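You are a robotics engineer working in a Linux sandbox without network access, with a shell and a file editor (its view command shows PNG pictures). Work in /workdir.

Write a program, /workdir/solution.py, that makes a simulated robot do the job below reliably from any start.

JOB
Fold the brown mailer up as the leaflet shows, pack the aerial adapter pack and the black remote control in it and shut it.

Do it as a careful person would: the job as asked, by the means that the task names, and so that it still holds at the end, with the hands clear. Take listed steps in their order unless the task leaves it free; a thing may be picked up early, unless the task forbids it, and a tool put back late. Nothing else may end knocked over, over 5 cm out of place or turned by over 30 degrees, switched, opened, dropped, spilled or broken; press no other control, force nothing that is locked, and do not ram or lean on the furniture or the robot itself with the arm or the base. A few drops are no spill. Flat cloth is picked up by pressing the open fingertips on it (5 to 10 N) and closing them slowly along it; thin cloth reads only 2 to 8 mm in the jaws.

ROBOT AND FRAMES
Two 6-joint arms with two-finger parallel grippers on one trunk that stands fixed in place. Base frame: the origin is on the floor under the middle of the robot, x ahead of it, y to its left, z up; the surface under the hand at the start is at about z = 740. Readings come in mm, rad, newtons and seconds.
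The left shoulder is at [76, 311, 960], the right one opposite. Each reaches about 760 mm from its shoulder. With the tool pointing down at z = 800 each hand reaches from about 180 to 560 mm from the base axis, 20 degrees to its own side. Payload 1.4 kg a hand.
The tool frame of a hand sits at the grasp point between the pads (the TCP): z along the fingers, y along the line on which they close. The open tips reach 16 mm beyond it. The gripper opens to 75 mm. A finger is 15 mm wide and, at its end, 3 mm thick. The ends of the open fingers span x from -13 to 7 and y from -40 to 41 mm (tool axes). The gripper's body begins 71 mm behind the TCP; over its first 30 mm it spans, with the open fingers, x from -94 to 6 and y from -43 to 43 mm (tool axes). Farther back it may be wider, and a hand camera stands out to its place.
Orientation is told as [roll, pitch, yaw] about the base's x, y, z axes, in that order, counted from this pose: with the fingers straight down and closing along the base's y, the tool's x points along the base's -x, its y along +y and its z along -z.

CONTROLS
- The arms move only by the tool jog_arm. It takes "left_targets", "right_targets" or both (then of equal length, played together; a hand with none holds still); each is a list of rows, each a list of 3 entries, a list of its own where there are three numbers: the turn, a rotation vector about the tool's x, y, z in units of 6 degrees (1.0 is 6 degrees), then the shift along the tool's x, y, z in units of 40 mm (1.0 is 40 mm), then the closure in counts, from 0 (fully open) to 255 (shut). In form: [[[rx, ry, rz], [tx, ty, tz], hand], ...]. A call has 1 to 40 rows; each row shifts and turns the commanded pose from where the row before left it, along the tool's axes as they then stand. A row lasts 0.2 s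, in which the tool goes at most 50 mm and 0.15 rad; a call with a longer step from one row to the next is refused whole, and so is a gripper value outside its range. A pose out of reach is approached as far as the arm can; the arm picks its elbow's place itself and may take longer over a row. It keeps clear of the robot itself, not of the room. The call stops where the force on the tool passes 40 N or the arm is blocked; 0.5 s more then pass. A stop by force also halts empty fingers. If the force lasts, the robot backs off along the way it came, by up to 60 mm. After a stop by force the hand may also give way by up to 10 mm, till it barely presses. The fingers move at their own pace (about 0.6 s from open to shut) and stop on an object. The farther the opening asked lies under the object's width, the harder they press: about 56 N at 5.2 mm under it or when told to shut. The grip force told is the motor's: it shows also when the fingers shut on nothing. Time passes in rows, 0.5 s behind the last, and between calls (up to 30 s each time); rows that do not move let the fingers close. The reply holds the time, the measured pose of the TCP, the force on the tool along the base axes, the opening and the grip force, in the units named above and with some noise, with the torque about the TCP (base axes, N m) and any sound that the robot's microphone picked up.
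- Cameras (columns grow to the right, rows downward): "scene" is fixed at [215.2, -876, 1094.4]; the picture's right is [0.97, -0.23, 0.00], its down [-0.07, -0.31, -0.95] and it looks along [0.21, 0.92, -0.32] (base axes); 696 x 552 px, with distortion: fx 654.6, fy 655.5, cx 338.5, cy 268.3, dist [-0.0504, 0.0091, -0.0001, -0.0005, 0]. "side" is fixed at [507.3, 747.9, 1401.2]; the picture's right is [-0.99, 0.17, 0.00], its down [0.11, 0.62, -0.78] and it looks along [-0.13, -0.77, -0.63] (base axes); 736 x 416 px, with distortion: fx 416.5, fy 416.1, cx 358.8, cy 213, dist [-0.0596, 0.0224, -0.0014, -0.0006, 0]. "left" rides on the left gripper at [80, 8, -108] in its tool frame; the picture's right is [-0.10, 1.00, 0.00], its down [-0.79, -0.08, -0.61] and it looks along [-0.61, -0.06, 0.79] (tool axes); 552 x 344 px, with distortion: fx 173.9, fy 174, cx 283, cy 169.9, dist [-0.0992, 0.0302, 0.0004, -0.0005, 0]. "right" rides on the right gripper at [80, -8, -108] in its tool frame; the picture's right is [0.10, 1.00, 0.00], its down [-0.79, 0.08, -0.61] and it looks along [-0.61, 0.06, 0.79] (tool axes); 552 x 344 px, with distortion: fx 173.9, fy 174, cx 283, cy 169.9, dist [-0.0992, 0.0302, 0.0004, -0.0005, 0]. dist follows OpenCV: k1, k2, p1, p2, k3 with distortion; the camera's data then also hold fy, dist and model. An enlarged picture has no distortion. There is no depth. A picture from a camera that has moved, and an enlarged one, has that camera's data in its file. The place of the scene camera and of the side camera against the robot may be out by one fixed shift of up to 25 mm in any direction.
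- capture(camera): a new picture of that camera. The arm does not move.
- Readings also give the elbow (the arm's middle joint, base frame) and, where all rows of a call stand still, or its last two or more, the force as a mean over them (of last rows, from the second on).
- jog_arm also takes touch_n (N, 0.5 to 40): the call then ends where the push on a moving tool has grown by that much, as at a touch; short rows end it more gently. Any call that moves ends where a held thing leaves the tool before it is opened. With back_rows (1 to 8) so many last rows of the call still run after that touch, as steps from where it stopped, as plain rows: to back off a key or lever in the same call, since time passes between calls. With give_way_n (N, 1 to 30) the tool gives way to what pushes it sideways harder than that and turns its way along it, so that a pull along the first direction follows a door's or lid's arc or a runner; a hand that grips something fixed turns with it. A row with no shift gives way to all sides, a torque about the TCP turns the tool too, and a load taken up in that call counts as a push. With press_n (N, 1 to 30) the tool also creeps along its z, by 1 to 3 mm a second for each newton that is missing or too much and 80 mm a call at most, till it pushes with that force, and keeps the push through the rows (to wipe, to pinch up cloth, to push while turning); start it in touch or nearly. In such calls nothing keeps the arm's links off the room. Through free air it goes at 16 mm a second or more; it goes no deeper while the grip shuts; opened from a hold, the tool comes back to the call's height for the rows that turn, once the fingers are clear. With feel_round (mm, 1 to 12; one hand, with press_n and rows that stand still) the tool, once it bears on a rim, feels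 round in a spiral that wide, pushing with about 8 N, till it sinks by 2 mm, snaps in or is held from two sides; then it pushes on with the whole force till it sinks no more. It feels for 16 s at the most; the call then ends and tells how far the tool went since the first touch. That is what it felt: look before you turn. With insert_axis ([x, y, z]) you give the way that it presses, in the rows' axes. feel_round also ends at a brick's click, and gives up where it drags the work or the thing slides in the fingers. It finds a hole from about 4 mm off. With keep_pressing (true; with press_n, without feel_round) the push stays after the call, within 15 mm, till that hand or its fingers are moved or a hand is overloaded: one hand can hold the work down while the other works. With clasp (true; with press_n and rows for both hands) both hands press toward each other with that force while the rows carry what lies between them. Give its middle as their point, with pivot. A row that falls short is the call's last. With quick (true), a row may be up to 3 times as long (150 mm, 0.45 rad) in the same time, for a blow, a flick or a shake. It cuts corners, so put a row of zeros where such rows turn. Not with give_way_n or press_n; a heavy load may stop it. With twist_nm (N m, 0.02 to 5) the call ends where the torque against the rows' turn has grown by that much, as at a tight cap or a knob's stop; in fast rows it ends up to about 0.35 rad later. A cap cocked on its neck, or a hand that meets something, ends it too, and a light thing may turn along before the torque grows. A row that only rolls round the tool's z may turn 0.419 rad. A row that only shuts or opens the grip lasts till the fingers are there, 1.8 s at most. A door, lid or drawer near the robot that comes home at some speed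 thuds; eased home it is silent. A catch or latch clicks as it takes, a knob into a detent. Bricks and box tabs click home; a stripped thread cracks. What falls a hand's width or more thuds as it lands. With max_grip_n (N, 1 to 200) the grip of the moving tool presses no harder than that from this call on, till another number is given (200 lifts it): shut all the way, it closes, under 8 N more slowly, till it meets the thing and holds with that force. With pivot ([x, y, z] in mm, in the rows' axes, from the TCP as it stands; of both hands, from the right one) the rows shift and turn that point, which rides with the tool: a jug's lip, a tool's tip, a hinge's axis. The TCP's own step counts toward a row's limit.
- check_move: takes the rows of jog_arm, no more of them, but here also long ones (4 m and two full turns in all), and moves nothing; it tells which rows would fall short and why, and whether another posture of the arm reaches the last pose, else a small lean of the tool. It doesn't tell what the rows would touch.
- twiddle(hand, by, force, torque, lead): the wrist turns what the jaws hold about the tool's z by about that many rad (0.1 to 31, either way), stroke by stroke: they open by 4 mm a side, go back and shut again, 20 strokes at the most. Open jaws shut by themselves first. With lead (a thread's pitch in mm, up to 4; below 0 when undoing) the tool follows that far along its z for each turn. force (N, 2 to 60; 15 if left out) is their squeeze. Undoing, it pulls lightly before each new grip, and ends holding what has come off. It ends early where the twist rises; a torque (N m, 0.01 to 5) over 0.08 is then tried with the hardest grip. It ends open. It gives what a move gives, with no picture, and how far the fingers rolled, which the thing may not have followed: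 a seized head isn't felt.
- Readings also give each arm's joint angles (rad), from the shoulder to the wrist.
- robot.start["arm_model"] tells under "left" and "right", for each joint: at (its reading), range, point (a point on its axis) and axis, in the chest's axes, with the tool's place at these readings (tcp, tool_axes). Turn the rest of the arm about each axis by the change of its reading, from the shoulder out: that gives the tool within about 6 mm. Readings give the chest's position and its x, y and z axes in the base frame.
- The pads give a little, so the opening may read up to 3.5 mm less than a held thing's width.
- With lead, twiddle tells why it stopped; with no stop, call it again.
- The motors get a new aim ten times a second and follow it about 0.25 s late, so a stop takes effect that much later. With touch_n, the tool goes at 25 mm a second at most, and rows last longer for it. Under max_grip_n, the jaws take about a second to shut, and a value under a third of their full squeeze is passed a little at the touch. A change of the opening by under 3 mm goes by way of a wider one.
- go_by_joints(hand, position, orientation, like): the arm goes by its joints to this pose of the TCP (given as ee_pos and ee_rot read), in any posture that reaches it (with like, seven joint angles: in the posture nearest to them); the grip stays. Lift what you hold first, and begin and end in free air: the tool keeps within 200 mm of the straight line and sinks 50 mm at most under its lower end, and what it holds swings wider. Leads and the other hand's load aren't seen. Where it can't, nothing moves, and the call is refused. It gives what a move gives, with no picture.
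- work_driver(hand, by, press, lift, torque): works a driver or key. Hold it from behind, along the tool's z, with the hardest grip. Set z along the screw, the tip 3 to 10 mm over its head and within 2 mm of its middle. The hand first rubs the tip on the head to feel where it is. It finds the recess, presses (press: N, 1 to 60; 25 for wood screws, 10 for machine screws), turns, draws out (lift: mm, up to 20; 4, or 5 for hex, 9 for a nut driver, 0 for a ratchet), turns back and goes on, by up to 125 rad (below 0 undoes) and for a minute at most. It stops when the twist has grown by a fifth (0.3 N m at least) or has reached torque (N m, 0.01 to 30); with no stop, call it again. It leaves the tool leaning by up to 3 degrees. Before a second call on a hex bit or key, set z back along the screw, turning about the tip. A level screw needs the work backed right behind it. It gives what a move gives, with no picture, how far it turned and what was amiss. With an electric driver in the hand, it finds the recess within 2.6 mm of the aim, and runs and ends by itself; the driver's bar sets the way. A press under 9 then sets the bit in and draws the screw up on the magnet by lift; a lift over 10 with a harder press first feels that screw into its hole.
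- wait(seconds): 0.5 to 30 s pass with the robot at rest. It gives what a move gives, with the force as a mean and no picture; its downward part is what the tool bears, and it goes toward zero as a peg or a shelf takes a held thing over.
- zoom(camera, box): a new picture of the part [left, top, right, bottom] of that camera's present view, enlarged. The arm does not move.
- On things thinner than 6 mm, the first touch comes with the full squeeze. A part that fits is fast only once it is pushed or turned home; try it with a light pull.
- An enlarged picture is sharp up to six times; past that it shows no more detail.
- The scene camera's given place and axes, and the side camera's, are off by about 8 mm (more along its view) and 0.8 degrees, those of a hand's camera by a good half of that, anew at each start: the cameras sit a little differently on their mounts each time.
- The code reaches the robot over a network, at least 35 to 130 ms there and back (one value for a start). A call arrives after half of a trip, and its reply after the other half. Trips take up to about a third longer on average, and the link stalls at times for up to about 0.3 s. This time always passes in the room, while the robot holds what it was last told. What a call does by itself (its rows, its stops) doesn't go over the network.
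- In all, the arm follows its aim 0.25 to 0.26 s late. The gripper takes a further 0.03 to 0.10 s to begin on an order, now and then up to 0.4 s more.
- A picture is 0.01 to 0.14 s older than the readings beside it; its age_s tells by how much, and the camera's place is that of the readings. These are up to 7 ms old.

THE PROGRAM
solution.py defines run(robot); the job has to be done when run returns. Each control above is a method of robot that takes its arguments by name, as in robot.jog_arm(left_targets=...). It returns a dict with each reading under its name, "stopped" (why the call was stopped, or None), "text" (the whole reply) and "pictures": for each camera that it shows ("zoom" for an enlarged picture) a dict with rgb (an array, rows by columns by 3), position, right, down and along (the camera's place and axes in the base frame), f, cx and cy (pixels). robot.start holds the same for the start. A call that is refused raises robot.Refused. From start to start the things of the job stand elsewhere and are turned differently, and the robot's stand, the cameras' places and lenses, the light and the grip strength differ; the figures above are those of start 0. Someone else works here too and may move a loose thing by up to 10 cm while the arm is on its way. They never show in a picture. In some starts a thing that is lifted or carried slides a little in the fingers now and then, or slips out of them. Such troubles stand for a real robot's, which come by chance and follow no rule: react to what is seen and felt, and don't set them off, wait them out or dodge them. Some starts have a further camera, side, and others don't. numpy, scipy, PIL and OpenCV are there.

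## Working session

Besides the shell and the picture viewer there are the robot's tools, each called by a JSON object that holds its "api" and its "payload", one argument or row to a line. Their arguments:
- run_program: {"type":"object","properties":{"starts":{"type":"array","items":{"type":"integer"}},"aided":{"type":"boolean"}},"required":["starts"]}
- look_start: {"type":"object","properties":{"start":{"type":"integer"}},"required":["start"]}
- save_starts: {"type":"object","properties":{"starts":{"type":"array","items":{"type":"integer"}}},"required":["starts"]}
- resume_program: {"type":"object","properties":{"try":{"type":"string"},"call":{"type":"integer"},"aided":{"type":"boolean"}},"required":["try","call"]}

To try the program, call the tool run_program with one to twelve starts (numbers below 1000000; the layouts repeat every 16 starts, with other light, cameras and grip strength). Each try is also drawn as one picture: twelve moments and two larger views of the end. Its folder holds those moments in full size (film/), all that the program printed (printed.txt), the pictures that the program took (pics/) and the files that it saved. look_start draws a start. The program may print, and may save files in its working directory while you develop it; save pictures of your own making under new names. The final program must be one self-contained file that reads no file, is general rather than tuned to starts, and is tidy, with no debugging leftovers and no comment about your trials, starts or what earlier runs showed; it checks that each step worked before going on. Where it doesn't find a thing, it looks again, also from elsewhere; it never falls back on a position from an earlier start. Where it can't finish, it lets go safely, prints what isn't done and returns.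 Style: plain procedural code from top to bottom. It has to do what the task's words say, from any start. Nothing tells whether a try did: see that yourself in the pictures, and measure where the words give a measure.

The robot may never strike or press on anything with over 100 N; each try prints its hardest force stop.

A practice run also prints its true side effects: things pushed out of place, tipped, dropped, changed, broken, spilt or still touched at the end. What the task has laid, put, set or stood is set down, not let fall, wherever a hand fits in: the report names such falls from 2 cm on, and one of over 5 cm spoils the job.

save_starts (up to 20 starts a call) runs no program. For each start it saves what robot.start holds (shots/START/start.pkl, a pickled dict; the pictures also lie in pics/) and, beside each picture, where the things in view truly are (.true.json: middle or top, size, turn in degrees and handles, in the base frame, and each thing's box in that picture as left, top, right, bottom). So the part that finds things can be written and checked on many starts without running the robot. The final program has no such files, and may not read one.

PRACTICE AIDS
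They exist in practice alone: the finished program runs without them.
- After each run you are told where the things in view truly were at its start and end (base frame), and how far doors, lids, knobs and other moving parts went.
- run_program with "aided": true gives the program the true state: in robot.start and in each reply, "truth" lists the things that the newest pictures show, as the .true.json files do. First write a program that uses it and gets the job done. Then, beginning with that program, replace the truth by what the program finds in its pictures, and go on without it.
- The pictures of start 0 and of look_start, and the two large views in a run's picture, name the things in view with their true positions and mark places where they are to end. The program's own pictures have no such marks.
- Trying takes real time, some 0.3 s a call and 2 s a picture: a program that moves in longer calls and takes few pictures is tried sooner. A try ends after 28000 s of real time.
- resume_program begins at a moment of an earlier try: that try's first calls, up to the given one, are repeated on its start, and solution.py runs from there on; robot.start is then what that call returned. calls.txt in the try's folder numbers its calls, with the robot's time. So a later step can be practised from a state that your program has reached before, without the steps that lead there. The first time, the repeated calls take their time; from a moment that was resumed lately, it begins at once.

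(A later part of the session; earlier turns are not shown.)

```bash
cd /workdir && ls && wc -l src/*.py && cat w/final.py
```

```text
__pycache__
pics
runs
shots
solution.py
src
src_bak_0330
src_bak_077
src_bak_082
src_bak_086
src_bak_094
src_bak_098
start0
w
  186 src/a_geom.py
  204 src/b_motion.py
  432 src/c_vision.py
  148 src/d_steps.py
  262 src/e_fold.py
  187 src/f_pack.py
  115 src/g_shut.py
  137 src/h_job.py
 1671 total
"""writes the final solution.py: src without dev hooks"""
import re,glob,ast,sys
HOOKS={'note','stage','seen','seen_thing','say','dump','failed'}
src=''.join(open(f).read() for f in sorted(glob.glob('/workdir/src/[a-y]_*.py')))
lines=src.split('\n');cuts=[]
def is_hook(n):
    if isinstance(n,ast.Expr) and isinstance(n.value,ast.Call) and isinstance(n.value.func,ast.Name): return n.value.func.id in HOOKS
    if isinstance(n,ast.Assign) and isinstance(n.targets[0],ast.Subscript): return getattr(n.targets[0].slice,'value',None)=='dbg'
for n in ast.walk(ast.parse(src)):
    if is_hook(n): assert n.lineno==n.end_lineno;cuts.append((n.lineno-1,n.col_offset,n.end_col_offset))
for l,a,b in sorted(cuts,reverse=True):
    t=lines[l];t=(t[:a].rstrip().rstrip(';')+t[b:]) if t[:a].strip() else (t[:a]+t[b:].lstrip('; '))
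    lines[l]=t if t.strip() else None
out='\n'.join(l for l in lines if l is not None)
out=re.sub(r'\n+# ----','\n\n\n# ----',out).rstrip()+'\n'
tree=ast.parse(out)
used={n.id for n in ast.walk(tree) if isinstance(n,ast.Name) and isinstance(n.ctx,ast.Load)}
top=[n.name for n in tree.body if isinstance(n,(ast.FunctionDef,ast.ClassDef))]+[t.id for n in tree.body if isinstance(n,ast.Assign) for t in ast.walk(n.targets[0]) if isinstance(t,ast.Name)]
print('unused',[t for t in top if t not in used and t!='run'],'twice',{t for t in top if top.count(t)>1})
import builtins
for f in tree.body:
    if isinstance(f,ast.FunctionDef):
        st={n.id for n in ast.walk(f) if isinstance(n,ast.Name) and isinstance(n.ctx,ast.Store)}|{a.arg for a in ast.walk(f) if isinstance(a,ast.arg)}|{n.name for n in ast.walk(f) if isinstance(n,(ast.FunctionDef,ast.ExceptHandler)) and n is not f}
        ld={n.id for n in ast.walk(f) if isinstance(n,ast.Name) and isinstance(n.ctx,ast.Load)}
        u=st-ld-{'_',None};m=ld-st-set(top)-set(dir(builtins))-{'np','cv2','re','suppress','product','Rotation'}
        if u or m: print(f.name,'unused',u,'missing',m)
print('semicolons',[l.strip()[:50] for l in out.split('\n') if '; ' in l and '"""' not in l and not l.strip().startswith('#')])
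print('long',sum(len(l)>125 for l in out.split('\n')),'lines',out.count('\n'))
open(sys.argv[1] if len(sys.argv)>1 else '/workdir/solution.py','w').write(out)
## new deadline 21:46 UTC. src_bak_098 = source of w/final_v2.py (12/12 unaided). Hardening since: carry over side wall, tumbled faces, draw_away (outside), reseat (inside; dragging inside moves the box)
```

```bash
cd /workdir && cat src/f_pack.py
```

```text
# ---------------------------------------------------------------- the things to pack

PARKED = (400, 425)
SLOT = {"aerial adapter pack": 28, "black remote control": -33}
PACKING_PITCH = 33


def thing_grip(T, pitch):
    """The tool's pose across a thing that lies at T, with the fin along T's first axis and raised by `pitch`."""
    R = DOWN @ rot((0, -np.radians(pitch), 0))
    return T @ frame(R, vec(-4, 0, 6) - R @ vec(0, 0, 16))


def hand_for(T):
    return HANDS[int(T[1, 3] < 0)]


def grip_for(T):
    """A pose in which the nearer hand can take a thing at T, and its pitch."""
    for skew in (0, 10, -10, 20, -20):
        for pitch in (PACKING_PITCH, 15, 0, -20, 48):
            for yaw in sorted(wrap(yaw_of(T) + skew + vec(0, 180)), key=abs):
                grip = thing_grip(flat_at(*T[:2, 3], yaw), pitch)
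                if reaches(hand_for(T), grip) and reaches(hand_for(T), raised(grip, 60)):
                    return grip, pitch
    raise Trouble("a thing to be packed lies out of reach")


def find_thing(name, pics=()):
    pics = list(pics)
    for pose in (None, (300, 330, 970), (420, 300, 960), (380, 330, 960, -70), (380, 260, 960, 50)):
        pics += both_look(*pose) if pose else []
        if pics and (T := spot_thing(pics, name)) is not None:
            return T
    raise Trouble(f"the {name} was not found")


def rest_pose(hand):
    return own_side(hand, 350, 300, 890)


def take(name):
    """Grips a thing, after a look from close by. Returns the hand, its pose and its pitch."""
    for _ in range(6):
        T = S["things"][name]
        hand, (grip, pitch) = hand_for(T), grip_for(T)
        must(move({hand: [rest_pose(hand), raised(grip, 60)]}, opening={hand: 75}, rest=1))
        pic = look(hand); seen_thing(name, [pic], T)
        seen = spot_thing([pic], name, T)
        S["things"][name] = find_thing(name) if seen is None else seen
        if seen is None or hand_for(seen) != hand or gap(seen, T)[0] > 25:
            continue
        over, (grip, pitch) = grip, grip_for(seen)
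        if gap(over, grip)[1] > 0.5:
            continue
        must(move({hand: [raised(grip, 35), grip]}, mm=15))
        width = jaws(hand, 0, 7, max_grip_n=30); note("taken")
        if abs(width - S["size"][name][1] + 1) < 4:
            S["loaded"] = hand
            return hand, grip, pitch
        jaws(hand, 75, 3, max_grip_n=200)
        must(move({hand: [raised(grip, 80)]}, mm=25))
    raise Trouble(f"the {name} could not be gripped")


def bear(hand, name, path, **options):
    """Moves a hand that holds a thing. Tells whether it still does."""
    why = move({hand: path}, **options)
    if "held thing left" not in (why or ""):
        must(why)
    if not why and S["last"][hand + "_width"] > S["size"][name][1] - 7:
        return True
    S["slipped"].add(name)
    return False


def release(hand, name, spare):
    S["loaded"], S["things"][name] = None, flat_at(*fingertip(hand)[:2], yaw_of(where(hand)))
    jaws(hand, S["size"][name][1] + spare, 3, max_grip_n=200)


def set_aside(name, hand, grip, pitch):
    """Sets the held thing down beside the working space. Tells whether it got there."""
    goal = flat_at(PARKED[0], PARKED[1] * SIDE[hand], 0)
    if any(gap(goal, T)[0] < 90 for other, T in S["things"].items() if other != name):
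        goal[1, 3] += 110 * SIDE[hand]
    put = thing_grip(goal, pitch)
    way = [raised(T, 16) for T in (grip, frame(p=(put - grip)[:3, 3] / 3) @ grip, put)]
    kept = bear(hand, name, way, mm=25, rad=0.1) and bear(hand, name, [put], mm=8, rest=1)
    release(hand, name, 25); note("parked")
    S["things"][name] = goal if kept else S["things"][name]
    must(move({hand: [raised(where(hand), 50), rest_pose(hand)]}, mm=30))
    return kept


def park(name):
    for _ in range(4):
        if set_aside(name, *take(name)):
            return
    raise Trouble(f"the {name} could not be set aside")


def corners(name):
    length, width, _ = S["size"][name]
    return apply(S["things"][name], [(s * length / 2, t * width / 2, 0) for s in (1, -1) for t in (1, -1)])


def in_the_way(name):
    return np.abs(corners(name)[:, 1]).min() < 385 or grip_for(S["things"][name])[1] != PACKING_PITCH


def slot_grip(u, v, w):
    """The tool's pose across a thing that lies from front to back, at this place in the mailer's frame."""
    return thing_grip(S["box"] @ frame(rot_z(90), (u, v, w)), PACKING_PITCH)


def lay_in(name, hand, grip):
    """Lays the held thing on the mailer's floor, a little toward the back so that the tuck flap has room.
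    Tells whether it was held till there."""
    put, over, aside = (slot_grip(SLOT[name] + u, v, CARD + w) for u, v, w in ((0, 0, 0), (0, -10, 88), (-150 * SIDE[hand], -16, 92)))
    way = [raised(grip, 16), frame(p=(0, 80 * SIDE[hand], -72)) @ aside, aside, over, raised(put, 78)]
    kept = bear(hand, name, way, mm=30); note("carried"); seen_thing(name, [look(hand)], put, "held")
    kept = kept and bear(hand, name, [raised(put, 30), put, slot_grip(SLOT[name], 5, CARD)], mm=12); note("set")
    release(hand, name, 8)
    here = put if kept else where(hand)
    must(move({hand: [raised(here, 30), raised(here, 50) @ frame(p=(0, 0, -50)), aside]}, mm=25)); note("released")
    return kept


def draw_away(name, u, v):
    """Slides a thing that has fallen close beside the mailer away under a fingertip, so that the jaws have room."""
    hand, goal = hand_for(S["things"][name]), vec(205 * np.sign(u), -10)
    first, last = (slot_grip(*p, S["size"][name][2] - 6) for p in ((u, v), goal))
    force = S["box"][:3, :3] @ (*(3 * unit(goal - (u, v))), -6)
    must(move({hand: [rest_pose(hand), slot_grip(u, -30, 120), slot_grip(u, min(v, 0), 80)]}, opening={hand: 0}, mm=30))
    must(move({hand: [raised(first, 15), first, pressing(hand, first, (0, 0, -6))]}, mm=12)); note("on thing")
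    must(move({hand: [pressing(hand, T, force) for T in (first, last)]}, mm=8, rest=2)); note("nudged")
    must(move({hand: [last, raised(last, 50), rest_pose(hand)]}, mm=25))


def reseat(name, u, v):
    """Takes a thing that has fallen into the mailer up again and sets it down in its slot. Tells whether that worked."""
    T, (length, width, height) = S["things"][name], S["size"][name]
    hand, ahead, w = hand_for(T), max(0, -v), CARD + max(0, height - 20)
    yaw = yaw_of(S["box"]) + 90 + wrap(2 * (yaw_of(T) - yaw_of(S["box"]) - 90)) / 2
    grip = thing_grip(flat_at(*T[:2, 3], yaw) @ frame(p=(ahead, 0, w)), PACKING_PITCH)
    put = slot_grip(SLOT[name], length / 2 - 41 + ahead, w)
    must(move({hand: [rest_pose(hand), slot_grip(u, -30, 120), raised(grip, 70 - w)]}, opening={hand: width + 13}, mm=30))
    must(move({hand: [grip]}, mm=10, rest=1)); note("around")
    S["loaded"] = hand if abs(jaws(hand, 0, 7, max_grip_n=30) - width + 1) < 4 else None; note("retaken")
    kept = S["loaded"] and bear(hand, name, [raised(grip, 14), raised(put, 14), put], mm=7, rest=2); note("reset")
    release(hand, name, 8)
    must(move({hand: [raised(where(hand), 30), slot_grip(SLOT[name], -25, 100), rest_pose(hand)]}, mm=25))
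    return kept


def in_mailer(T):
    return (np.abs(apply(inv(S["box"]), T[:3, 3])[:2]) < (85, 55)).all()


def packed(name):
    """Looks for the thing in the mailer, or else anywhere. Tells whether it lies in its slot, clear of all flaps."""
    pics = relocate()[1]
    T = spot_thing(pics, name, S["box"], CARD); seen_thing(name, pics, S["box"], "packed", T)
    S["things"][name] = T if T is not None and in_mailer(T) else find_thing(name, pics)
    return (np.abs(apply(inv(S["box"]), corners(name))[:, :2] - (SLOT[name], 8)) < (38, 58)).all()


def pack(name):
    for _ in range(6):
        u, v, _ = apply(inv(S["box"]), S["things"][name][:3, 3])
        laid = False
        if in_mailer(S["things"][name]):
            laid = reseat(name, u, v)
        elif abs(u) < 170 and abs(v) < 70:
            draw_away(name, u, v)
        else:
            hand, grip, pitch = take(name)
            if pitch != PACKING_PITCH:
                set_aside(name, hand, grip, pitch)
                continue
            laid = lay_in(name, hand, grip)
        if packed(name) and laid:
            return
    if not in_mailer(S["things"][name]):
        raise Trouble(f"the {name} could not be packed")
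```

```bash
cd /workdir && cat src/c_vision.py
```

```text
# ---------------------------------------------------------------- seeing


def camera_pose(pic):
    R = np.array([pic["right"], pic["down"], pic["along"]], float).T
    return frame(Rotation.from_matrix(R).as_matrix(), pic["position"])


def project(pic, P):
    """Pixels of points given in the camera's own frame; nan for those that it cannot see."""
    z = np.where(P[..., 2] > 15, P[..., 2], np.nan)
    x, y = P[..., 0] / z, P[..., 1] / z
    if "dist" in pic:
        k1, k2, p1, p2, k3 = pic["dist"]
        r2 = x * x + y * y
        g = 1 + r2 * (k1 + r2 * (k2 + r2 * k3))
        x, y = x * g + 2 * p1 * x * y + p2 * (r2 + 2 * x * x), y * g + p1 * (r2 + 2 * y * y) + 2 * p2 * x * y
    return np.stack([pic["cx"] + pic["f"] * x, pic["cy"] + pic.get("fy", pic["f"]) * y], -1)


def sample(image, px):
    px = np.nan_to_num(px, nan=-1e4).clip(-1e4, 1e4).astype(np.float32)
    flat = px.reshape(-1, 2)
    pad = np.zeros((-len(flat) % 1000, 2), np.float32)
    grid = np.vstack([flat, pad]).reshape(-1, 1000, 2)
    out = cv2.remap(image, grid, None, cv2.INTER_LINEAR, borderMode=cv2.BORDER_CONSTANT, borderValue=(np.nan,) * 4)
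    return out.reshape((-1,) + image.shape[2:])[:len(flat)].reshape(px.shape[:-1] + image.shape[2:])


def outline_points(polygon, spacing):
    """Points along a polygon's sides, with the outward direction at each."""
    P = np.array(polygon, float)
    Q = np.roll(P, -1, 0)
    turn = np.sign(np.sum(P[:, 0] * Q[:, 1] - P[:, 1] * Q[:, 0]))
    points, normals = [], []
    for a, b in zip(P, Q):
        length = np.linalg.norm(b - a)
        n = int(round(length / spacing))
        for i in range(n):
            points.append(a + (b - a) * (i + 0.5) / n)
            normals.append(turn * vec(b[1] - a[1], a[0] - b[0]) / length)
    return np.array(points).reshape(-1, 2), np.array(normals).reshape(-1, 2)


def in_polygon(polygon, P):
    A = np.array(polygon, float)
    B = np.roll(A, -1, 0)
    x, y = P[..., 0, None], P[..., 1, None]
    dy = np.where(B[:, 1] == A[:, 1], 1e-9, B[:, 1] - A[:, 1])
    crossing = ((A[:, 1] > y) != (B[:, 1] > y)) & (x < A[:, 0] + (y - A[:, 1]) * (B[:, 0] - A[:, 0]) / dy)
    return crossing.sum(-1) % 2 == 1


def on_blank(P):
    return np.any([in_polygon(p[3], P) for p in PANELS.values()], 0)


def blank_edges(spacing=4.0):
    points, normals = [], []
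    for _, _, _, polygon in PANELS.values():
        p, n = outline_points(polygon, spacing)
        free = ~on_blank(p + 1.0 * n)
        points.append(p[free])
        normals.append(n[free])
    for slot in SLOTS:
        p, n = outline_points(slot, spacing)
        points.append(p)
        normals.append(-n)
    p, n = np.vstack(points), np.vstack(normals)
    return np.c_[p, np.full(len(p), CARD)], np.c_[n, np.zeros(len(n))]


BLANK_EDGE, BLANK_NORMAL = blank_edges()


def hand_hulls(opening):
    """The gripper as convex pieces, in its tool frame."""
    hulls = [[(x, y, z) for x in (-94, 6) for y in (-43, 43) for z in (-92, -69)],
             [(-44 + 33 * np.cos(a), 33 * np.sin(a), z) for a in np.arange(0, 6.2, 0.5) for z in (-92, -200)]]
    for s in (1, -1):
        hulls.append([(x, s * (opening / 2 + y), z) for z, fin, thick in ((16, -6, 3), (-54, -86, 24), (-71, -90, 24))
                      for x in (fin, 7) for y in (-0.5, thick)])
    return [np.array(h, float) for h in hulls]


def hidden_by_hands(pic):
    mask = np.zeros(pic["rgb"].shape[:2], np.uint8)
    view = inv(pic["pose"])
    for hand, (T, opening) in pic["hands"].items():
        hulls = hand_hulls(opening)
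        if hand != pic["hand"]:
            hulls.append(np.array([(x, y, z) for x in (-14, 106) for y in (-24, 24) for z in (-138, -102)], float))
        for hull in hulls:
            edges = np.linspace(hull[:, None], hull[None], 5).reshape(-1, 3)
            P = apply(view @ T, edges)
            P = P[(P[:, 2] > 16) & (np.hypot(P[:, 0], P[:, 1]) < 2.6 * P[:, 2])]
            if len(P) > 2:
                cv2.fillConvexPoly(mask, cv2.convexHull(np.round(project(pic, P)).astype(np.int32)), 1)
    size = 7 if S["sightings"] else 25
    return cv2.dilate(mask, np.ones((size, size), np.uint8)) > 0


def camera_at(pic, e):
    return true_pose(pic["hand"], pic["q"], e) @ twist(e[6:12]) @ pic["mount"]


def colours(pic):
    """Adds the images that the search works on. They are nan where a hand is in the way."""
    rgb = cv2.GaussianBlur(pic["rgb"].astype(np.float32), (0, 0), 0.6)
    hidden = hidden_by_hands(pic)
    warmth = np.log((rgb[..., 0] + 4) / (rgb[..., 2] + 4))
    grey = (np.abs(warmth - 0.03) < 0.17) & (rgb[..., 1] > 70) & ~hidden
    level = np.median(warmth[grey]) if grey.sum() > 2000 else 0.03
    pic["warmth"] = np.where(hidden, np.nan, warmth - level).astype(np.float32)
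    pic["brown"] = np.where(hidden, np.nan, rgb[..., 0] - np.exp(level) * rgb[..., 2]).astype(np.float32)
    pic["light"] = np.where(hidden, np.nan, rgb.mean(-1)).astype(np.float32)
    return pic


def prepare(pic, hand):
    pic = dict(pic, hand=hand, q=read_joints(S["last"], hand), hands={h: (where(h), S["last"][h + "_width"]) for h in HANDS})
    pic["mount"] = inv(forward(S["chain"][hand], pic["q"])[0]) @ camera_pose(pic)
    pic["pose"] = camera_at(pic, S["error"][hand])
    return colours(pic)


def look(hand):
    return prepare(S["robot"].capture(camera=hand)["pictures"][hand], hand)


MAP_STEP = 4.0
MAP = np.stack(np.meshgrid(np.arange(40, 860, MAP_STEP), np.arange(-700, 700, MAP_STEP), indexing="ij"), -1)


def from_above(pic, image, height, grid=MAP):
    """A picture's image laid out on a grid at this height over the table; nan where it is not seen."""
    P = apply(inv(pic["pose"]), np.dstack([grid, np.full(grid.shape[:2], TABLE + height)]))
    P[np.hypot(P[..., 0], P[..., 1]) > 2.4 * P[..., 2]] = np.nan
    return sample(image, project(pic, P))


def flat_at(x, y, yaw):
    return frame(rot_z(yaw), (x, y, TABLE))


def square(half, step):
    return np.stack(np.meshgrid(*2 * [np.arange(-half, half + 1) * step], indexing="ij"), -1)


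def mean_vote(votes):
    votes = np.array(votes)
    return (np.nansum(votes, 0) / np.maximum(1, np.isfinite(votes).sum(0))).astype(np.float32)


def best_match(vote, grid, shape, yaws):
    """Where on the grid, and turned by which of the yaws, the shape agrees best with the votes; and how well."""
    half = len(shape) // 2
    padded, best = cv2.copyMakeBorder(vote, *4 * [half], cv2.BORDER_CONSTANT), (None, -9.0)
    for yaw in yaws:
        turned = cv2.warpAffine(shape, cv2.getRotationMatrix2D((half, half), float(yaw), 1), shape.shape[:2])
        score = cv2.matchTemplate(padded, turned, cv2.TM_CCORR) / np.abs(shape).sum()
        i = np.unravel_index(score.argmax(), score.shape)
        if score[i] > best[1]:
            best = (flat_at(*grid[i], yaw), score[i])
    return best


def card_likeness(pic):
    return (np.clip((pic["warmth"] - 0.21) / 0.1, -1, 1) * np.clip(pic["light"] / 30 - 0.3, 0, 1)).astype(np.float32)


def spot_blank(pics):
    """The place of the flat blank, to a centimetre or two, and how well it matches there (0 to 1)."""
    shape = on_blank(square(80, MAP_STEP)).astype(np.float32)
    shape = 2 * shape - cv2.dilate(shape, np.ones((13, 13), np.uint8))
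    return best_match(mean_vote([from_above(pic, card_likeness(pic), CARD) for pic in pics]), MAP, shape, range(-180, 180, 3))


# The ways in which each thing can lie, the usual one first: its length, width and height then, and the bands of colour
# that run along its top.
THINGS = {"aerial adapter pack": [((80, 45, 20), {"blue": (8.5, 22.5), "white": (-22.5, 8.5)}),
                                  ((80, 45, 20), {"white": (-22.5, 22.5)}), ((80, 20, 45), {"white": (-10, 10)})],
          "black remote control": [((92, 40, 18), {"black": (-20, 20)}), ((92, 18, 40), {"black": (-9, 9)})]}


def colour_votes(pic, colour, grid, heights, shaded):
    """Above 0 where, at all these heights, the picture shows the colour. Light and dark count against what is around,
    but in the mailer's shade black counts against the whole picture."""
    step, votes = grid[1, 0, 0] - grid[0, 0, 0], []
    for height in heights:
        light, warmth = (from_above(pic, pic[k], height, grid) for k in ("light", "warmth"))
        around = np.where(np.isfinite(light), light, np.nanmedian(pic["light"])).astype(np.uint8)
        around = np.nanmedian(pic["light"]) if shaded and colour == "black" else cv2.medianBlur(around, int(140 / step) | 1)
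        light = light / (1.0 + around)
        votes.append({"black": np.minimum((0.62 - light) / 0.1, (0.25 - warmth) / 0.08),
                      "white": np.minimum((light - 1.08) / 0.08, (0.2 - warmth) / 0.05),
                      "blue": (-0.35 - warmth) / 0.15}[colour])
    vote = np.min(votes, 0).clip(-1, 1).astype(np.float32)
    filled = cv2.morphologyEx(np.nan_to_num(vote, nan=-1), cv2.MORPH_CLOSE, np.ones(2 * [max(5, int(14 / step) | 1)], np.uint8))
    return np.where(np.isfinite(vote), filled, np.nan)


def match_top(pics, size, bands, floor, grid, yaws):
    """Where on the grid a thing of this size and with these bands agrees best with the pictures.
    On the table, a picture that shows card does not count where another one sees past the mailer."""
    step, votes, shapes = grid[1, 0, 0] - grid[0, 0, 0], [], []
    clear = np.array([from_above(pic, pic["warmth"], size[2], grid) < 0.3 for pic in pics])
    blocked = ~clear & clear.any(0) & (floor == 0)
    for colour, (low, high) in bands.items():
        outside = (np.abs(square(int(70 / step), step) - (0, (low + high) / 2)) - (size[0] / 2, (high - low) / 2)).max(-1)
        inner, rim = np.clip(0.5 - outside / step, 0, 1), np.clip(0.5 - (outside - 10) / step, 0, 1)
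        shapes.append(inner / inner.sum() - (rim - inner) / (rim - inner).sum())
        heights = floor + size[2] * (vec(0.1, 0.9) if colour == "black" else vec(1))
        votes.append(mean_vote(np.where(blocked, np.nan, [colour_votes(pic, colour, grid, heights, floor > 0) for pic in pics])))
    votes = np.dstack(votes)
    votes[(grid[..., 0] < 150) | (grid[..., 0] > 700) | (np.abs(grid[..., 1]) > 640)] = -1
    return best_match(votes, grid, np.dstack(shapes).astype(np.float32), yaws)


def spot_thing(pics, name, near=None, floor=0):
    """The thing's place, with its length along the first axis; None if it is not seen on the table, or near `near`.
    Its size as it lies goes to S["size"]. One that has slipped may have tumbled over, near its last place."""
    best, enough = None, 0.35 if near is None else 0.5
    for i, (size, bands) in enumerate(THINGS[name] if name in S["slipped"] else THINGS[name][:1]):
        near = S["things"][name] if i and near is None else near
        T = match_top(pics, size, bands, floor, MAP if near is None else square(45, 4.0) + near[:2, 3], range(0, 360, 10))[0]
        T, score = match_top(pics, size, bands, floor, square(85, 1.0) + T[:2, 3], yaw_of(T) + np.arange(-10, 11, 2)); S["dbg"] = [*(S["dbg"] if i else []), round(float(score), 2)]
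        if score > max(enough, 0.6 if i else 0):
            best, enough, S["size"][name] = T, score + 0.15, size
    return best


def find_edges(pic, px, across, reach):
    """How far along `across` the nearest step from card to not card lies from each pixel; nan if none."""
    s = np.arange(-reach - 1, reach + 1.01, 0.25)
    profile = sample(pic["brown"], px[:, None] + s[None, :, None] * across[:, None])
    step = np.nan_to_num(profile[:, :-8] - profile[:, 8:])
    s = s[4:-4]
    k = (step * np.exp(-0.5 * (s / reach) ** 2)).argmax(1)
    found = (step[np.arange(len(k)), k] > 9) & (k > 0) & (k < len(s) - 1)
    return np.where(found, s[k], np.nan)


def edge_pixels(pic, view, points, normals, along):
    """The pixels of edge points, and the picture's direction across the edge, away from the card."""
    P = apply(view, points)
    P[np.hypot(P[:, 0], P[:, 1]) > 2.4 * P[:, 2]] = np.nan
    px = project(pic, P)
    t = project(pic, apply(view, points + 0.5 * along)) - px
    outward = project(pic, apply(view, points + 0.5 * normals)) - px
    across = np.c_[t[:, 1], -t[:, 0]] / (np.linalg.norm(t, axis=1)[:, None] + 1e-9)
    return px, across * np.sign((across * outward).sum(1))[:, None]


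def fit_camera(pic, B, reaches=(24, 24, 16, 16, 12, 8, 5, 3, 3, 2)):
    """The camera's pose in the frame of the flat blank, its covariance, and the share of edges that fit."""
    C = inv(B) @ pic["pose"]
    scale = vec(1, 1, 1, 0.004, 0.004, 0.004)
    along = np.cross((0, 0, 1.0), BLANK_NORMAL)
    for reach in reaches:
        px, across = edge_pixels(pic, inv(C), BLANK_EDGE, BLANK_NORMAL, along)
        seen = np.isfinite(sample(pic["brown"], px))
        miss = find_edges(pic, px, across, reach)
        ok = np.isfinite(miss)
        if ok.sum() < 40:
            return C, None, 0.0
        J = np.array([((project(pic, apply(inv(C @ twist(d)), BLANK_EDGE[ok])) - px[ok]) * across[ok]).sum(1)
                      for d in np.diag(0.1 * scale)]).T / 0.1
        J, miss, x = np.nan_to_num(J), miss[ok], np.zeros(6)
        for _ in range(6):
            weight = 1 / (1 + ((miss - J @ x) / max(0.5, reach / 5)) ** 2)
            H = J.T @ (J * weight[:, None]) + 0.02 * np.eye(6)
            x = np.linalg.solve(H, J.T @ (weight * miss))
        C = C @ twist(x * scale)
    return C, 4 * np.linalg.inv(H) * np.outer(scale, scale), (np.abs(miss) < 1).sum() / seen.sum()


def sight_blank(pics):
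    """Adds these pictures of the flat blank, which lies at the newest of S["places"], to what is known of the arms."""
    count = 0
    for pic in pics:
        pic["pose"] = camera_at(pic, S["error"][pic["hand"]])
        C, cov, share = fit_camera(pic, flat_at(*S["places"][-1]))
        pic["dbg"] = (C, share)
        if share > 0.5:
            cov = cov + np.diag(np.r_[3 * [0.6], 3 * [0.004]] ** 2)
            keep = {k: pic[k] for k in ("hand", "q", "mount")}
            S["sightings"].append((keep, len(S["places"]) - 1, C, np.linalg.inv(np.linalg.cholesky(cov))))
            count += 1
    if count:
        adjust()
    return count


ERROR_MEAN = np.r_[np.radians([0, -0.5, 0.8]), np.zeros(12)]
ERROR_SD = np.r_[np.radians([0.6, 0.3, 0.5, 3.0, 2.0, 3.0]), 6, 6, 6, np.radians([0.4, 0.4, 0.3]), 4, 4, 4]


def slope(f, x, step):
    y = f(x)
    return y, np.array([f(x + d) - y for d in np.diag(step)]).T / step


def adjust():
    """Fits the errors of both arms and the blank's places to all sightings."""
    x = np.r_[S["error"]["left"], S["error"]["right"], np.ravel(S["places"])]
    step = np.r_[ERROR_SD, 1, 1, 1] * 1e-3
    for _ in range(3):
        H, g = 1e-4 * np.eye(len(x)), np.zeros(len(x))
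        terms = []
        for i, hand in enumerate(HANDS):
            def prior(e):
                off = true_pose(hand, S["usual"][hand], e) - forward(S["chain"][hand], S["usual"][hand])[0]
                return (np.r_[e[:12], off[:3, 3]] - ERROR_MEAN) / ERROR_SD
            own = np.arange(15) + 15 * i
            terms.append((own, *slope(prior, x[own], step[:15]), 1.0))
        for pic, place, C, whiten in S["sightings"]:
            def miss(e):
                D = inv(flat_at(*e[15:]) @ C) @ camera_at(pic, e)
                return whiten @ np.r_[D[:3, 3], cv2.Rodrigues(D[:3, :3])[0][:, 0]]
            own = np.r_[np.arange(15) + 15 * HANDS.index(pic["hand"]), np.arange(3) + 30 + 3 * place]
            r, J = slope(miss, x[own], step)
            terms.append((own, r, J, (1 + r @ r / 20) ** -0.5))
        for own, r, J, weight in terms:
            H[np.ix_(own, own)] += weight * J.T @ J
            g[own] += weight * J.T @ r
        x = x - np.linalg.solve(H, g)
    S["error"] = {hand: x[15 * i:15 * i + 15] for i, hand in enumerate(HANDS)}
    S["places"] = list(x[30:].reshape(-1, 3))
    S["box"] = flat_at(*S["places"][-1])
    S["dbg"] = np.array([t[1] for t in terms[2:]])


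PLAIN = {"f": 100.0, "cx": 220.0, "cy": 140.0}
PLAIN_RAYS = np.dstack([*np.meshgrid((np.arange(440) - 220) / 100, (np.arange(280) - 140) / 100), np.ones((280, 440))])
PANEL_EDGES = {name: outline_points(panel[3], 4.0) for name, panel in PANELS.items()}


def silhouette(view, frames):
    """The mailer as the camera PLAIN would see it."""
    mask = np.zeros(PLAIN_RAYS.shape[:2], np.uint8)
    for name, T in frames.items():
        polygon = np.array(PANELS[name][3])
        P = apply(view @ T, np.c_[polygon, np.full(len(polygon), CARD / 2)])
        if P[:, 2].min() < 20:
            P = np.linspace(P, np.roll(P, -1, 0), 30, axis=1).reshape(-1, 3)
            P = P[P[:, 2] >= 20]
        if len(P) > 2:
            cv2.fillPoly(mask, [np.round(8 * project(PLAIN, P)).astype(np.int32)], 1, shift=3)
    return mask


def card_votes(pic):
    """For each pixel of PLAIN: above 0 where the picture shows card, below where it does not."""
    if "votes" not in pic:
        votes = np.nan_to_num(sample(card_likeness(pic), project(pic, 100 * PLAIN_RAYS)))
        pic["votes"] = (votes / np.linalg.norm(PLAIN_RAYS, axis=-1) ** 3).astype(np.float32)
    return pic["votes"]


def overlap(pics, B, angles):
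    frames = panel_frames(angles)
    return sum(float((card_votes(pic) * silhouette(inv(pic["pose"]) @ B, frames)).sum()) for pic in pics)


def search_mailer(pics, B, angles, doubts):
    """Moves the mailer, and tries the angles listed for the creases in `doubts`, till it covers the card best."""
    for size in (32, 16, 8, 4):
        for _ in range(8):
            shifts = [B @ frame(rot_z(s * d[2] * size / 3), s * size * vec(*d[:2], 0)) for d in np.eye(3) for s in (1, -1)]
            scores = [overlap(pics, C, angles) for C in shifts]
            if max(scores) < overlap(pics, B, angles) * (1 + size / 400) + 2:
                break
            B = shifts[int(np.argmax(scores))]
        tried = [{**angles, **dict(zip(doubts, choice))} for choice in product(*doubts.values())]
        angles = max(tried, key=lambda a: overlap(pics, B, a))
    return B, angles


def outline_seen(pic, view, frames):
    """For each panel, the points of its edge that border on something else than card in this picture."""
    mask = silhouette(view, frames).astype(np.float32)
    out = {}
    for name, (points, normals) in PANEL_EDGES.items():
        V = view @ frames[name]
        face = CARD * (inv(V)[2, 3] > CARD / 2)
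        points, normals = np.c_[points, np.full(len(points), face)], np.c_[normals, np.zeros(len(points))]
        along = np.cross((0, 0, 1.0), normals)
        plain, across = edge_pixels(PLAIN, V, points, normals, along)
        free = sample(mask, plain + 2.5 * across) < 0.2
        px, across = edge_pixels(pic, V, points, normals, along)
        free &= np.isfinite(sample(pic["brown"], px))
        if free.any():
            out[name] = (points[free], px[free], across[free])
    return out


def fit_mailer(pics, B, angles, free, reaches=(10, 8, 5, 3, 3, 2)):
    """Fits the mailer's place and the creases named in `free` to its outline. Also tells the share that fits."""
    sd = np.r_[20, 20, 8, np.full(len(free), 10.0), np.tile(np.r_[3 * [0.6], 3 * [0.004]], len(pics))]
    n = 3 + len(free)

    def state(x):
        x = x * sd
        now = {**angles, **{name: angles.get(name, 0.0) + d for name, d in zip(free, x[3:n])}}
        return B @ frame(rot_z(x[2]), (*x[:2], 0)), now, [pic["pose"] @ twist(d) for pic, d in zip(pics, x[n:].reshape(-1, 6))]

    x, share = np.zeros(len(sd)), 0.0
    for reach in reaches:
        placed, now, cameras = state(x)
        frames = panel_frames(now)
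        edges = [(i, name, *edge) for i, pic in enumerate(pics)
                 for name, edge in outline_seen(pic, inv(cameras[i]) @ placed, frames).items()]
        if not edges:
            break
        miss = np.concatenate([find_edges(pics[i], px, across, reach) for i, _, _, px, across in edges])

        def shifts(y):
            placed, now, cameras = state(y)
            frames, views = panel_frames(now), [inv(C) @ placed for C in cameras]
            return np.concatenate([((project(pics[i], apply(views[i] @ frames[name], points)) - px) * across).sum(1)
                                   for i, name, points, px, across in edges])
        ok = np.isfinite(miss)
        share = np.mean(np.abs(np.nan_to_num(miss, nan=9)) < 1.3)
        J, miss, d = np.nan_to_num(slope(shifts, x, np.full(len(x), 1e-3))[1][ok]), miss[ok], np.zeros(len(x))
        for _ in range(6):
            weight = 0.3 / (1 + ((miss - J @ d) / max(0.6, reach / 5)) ** 2)
            H = J.T @ (J * weight[:, None]) + np.eye(len(x))
            d = np.linalg.solve(H, J.T @ (weight * miss) - x)
        x = x + d
    return (*state(x)[:2], share)
```

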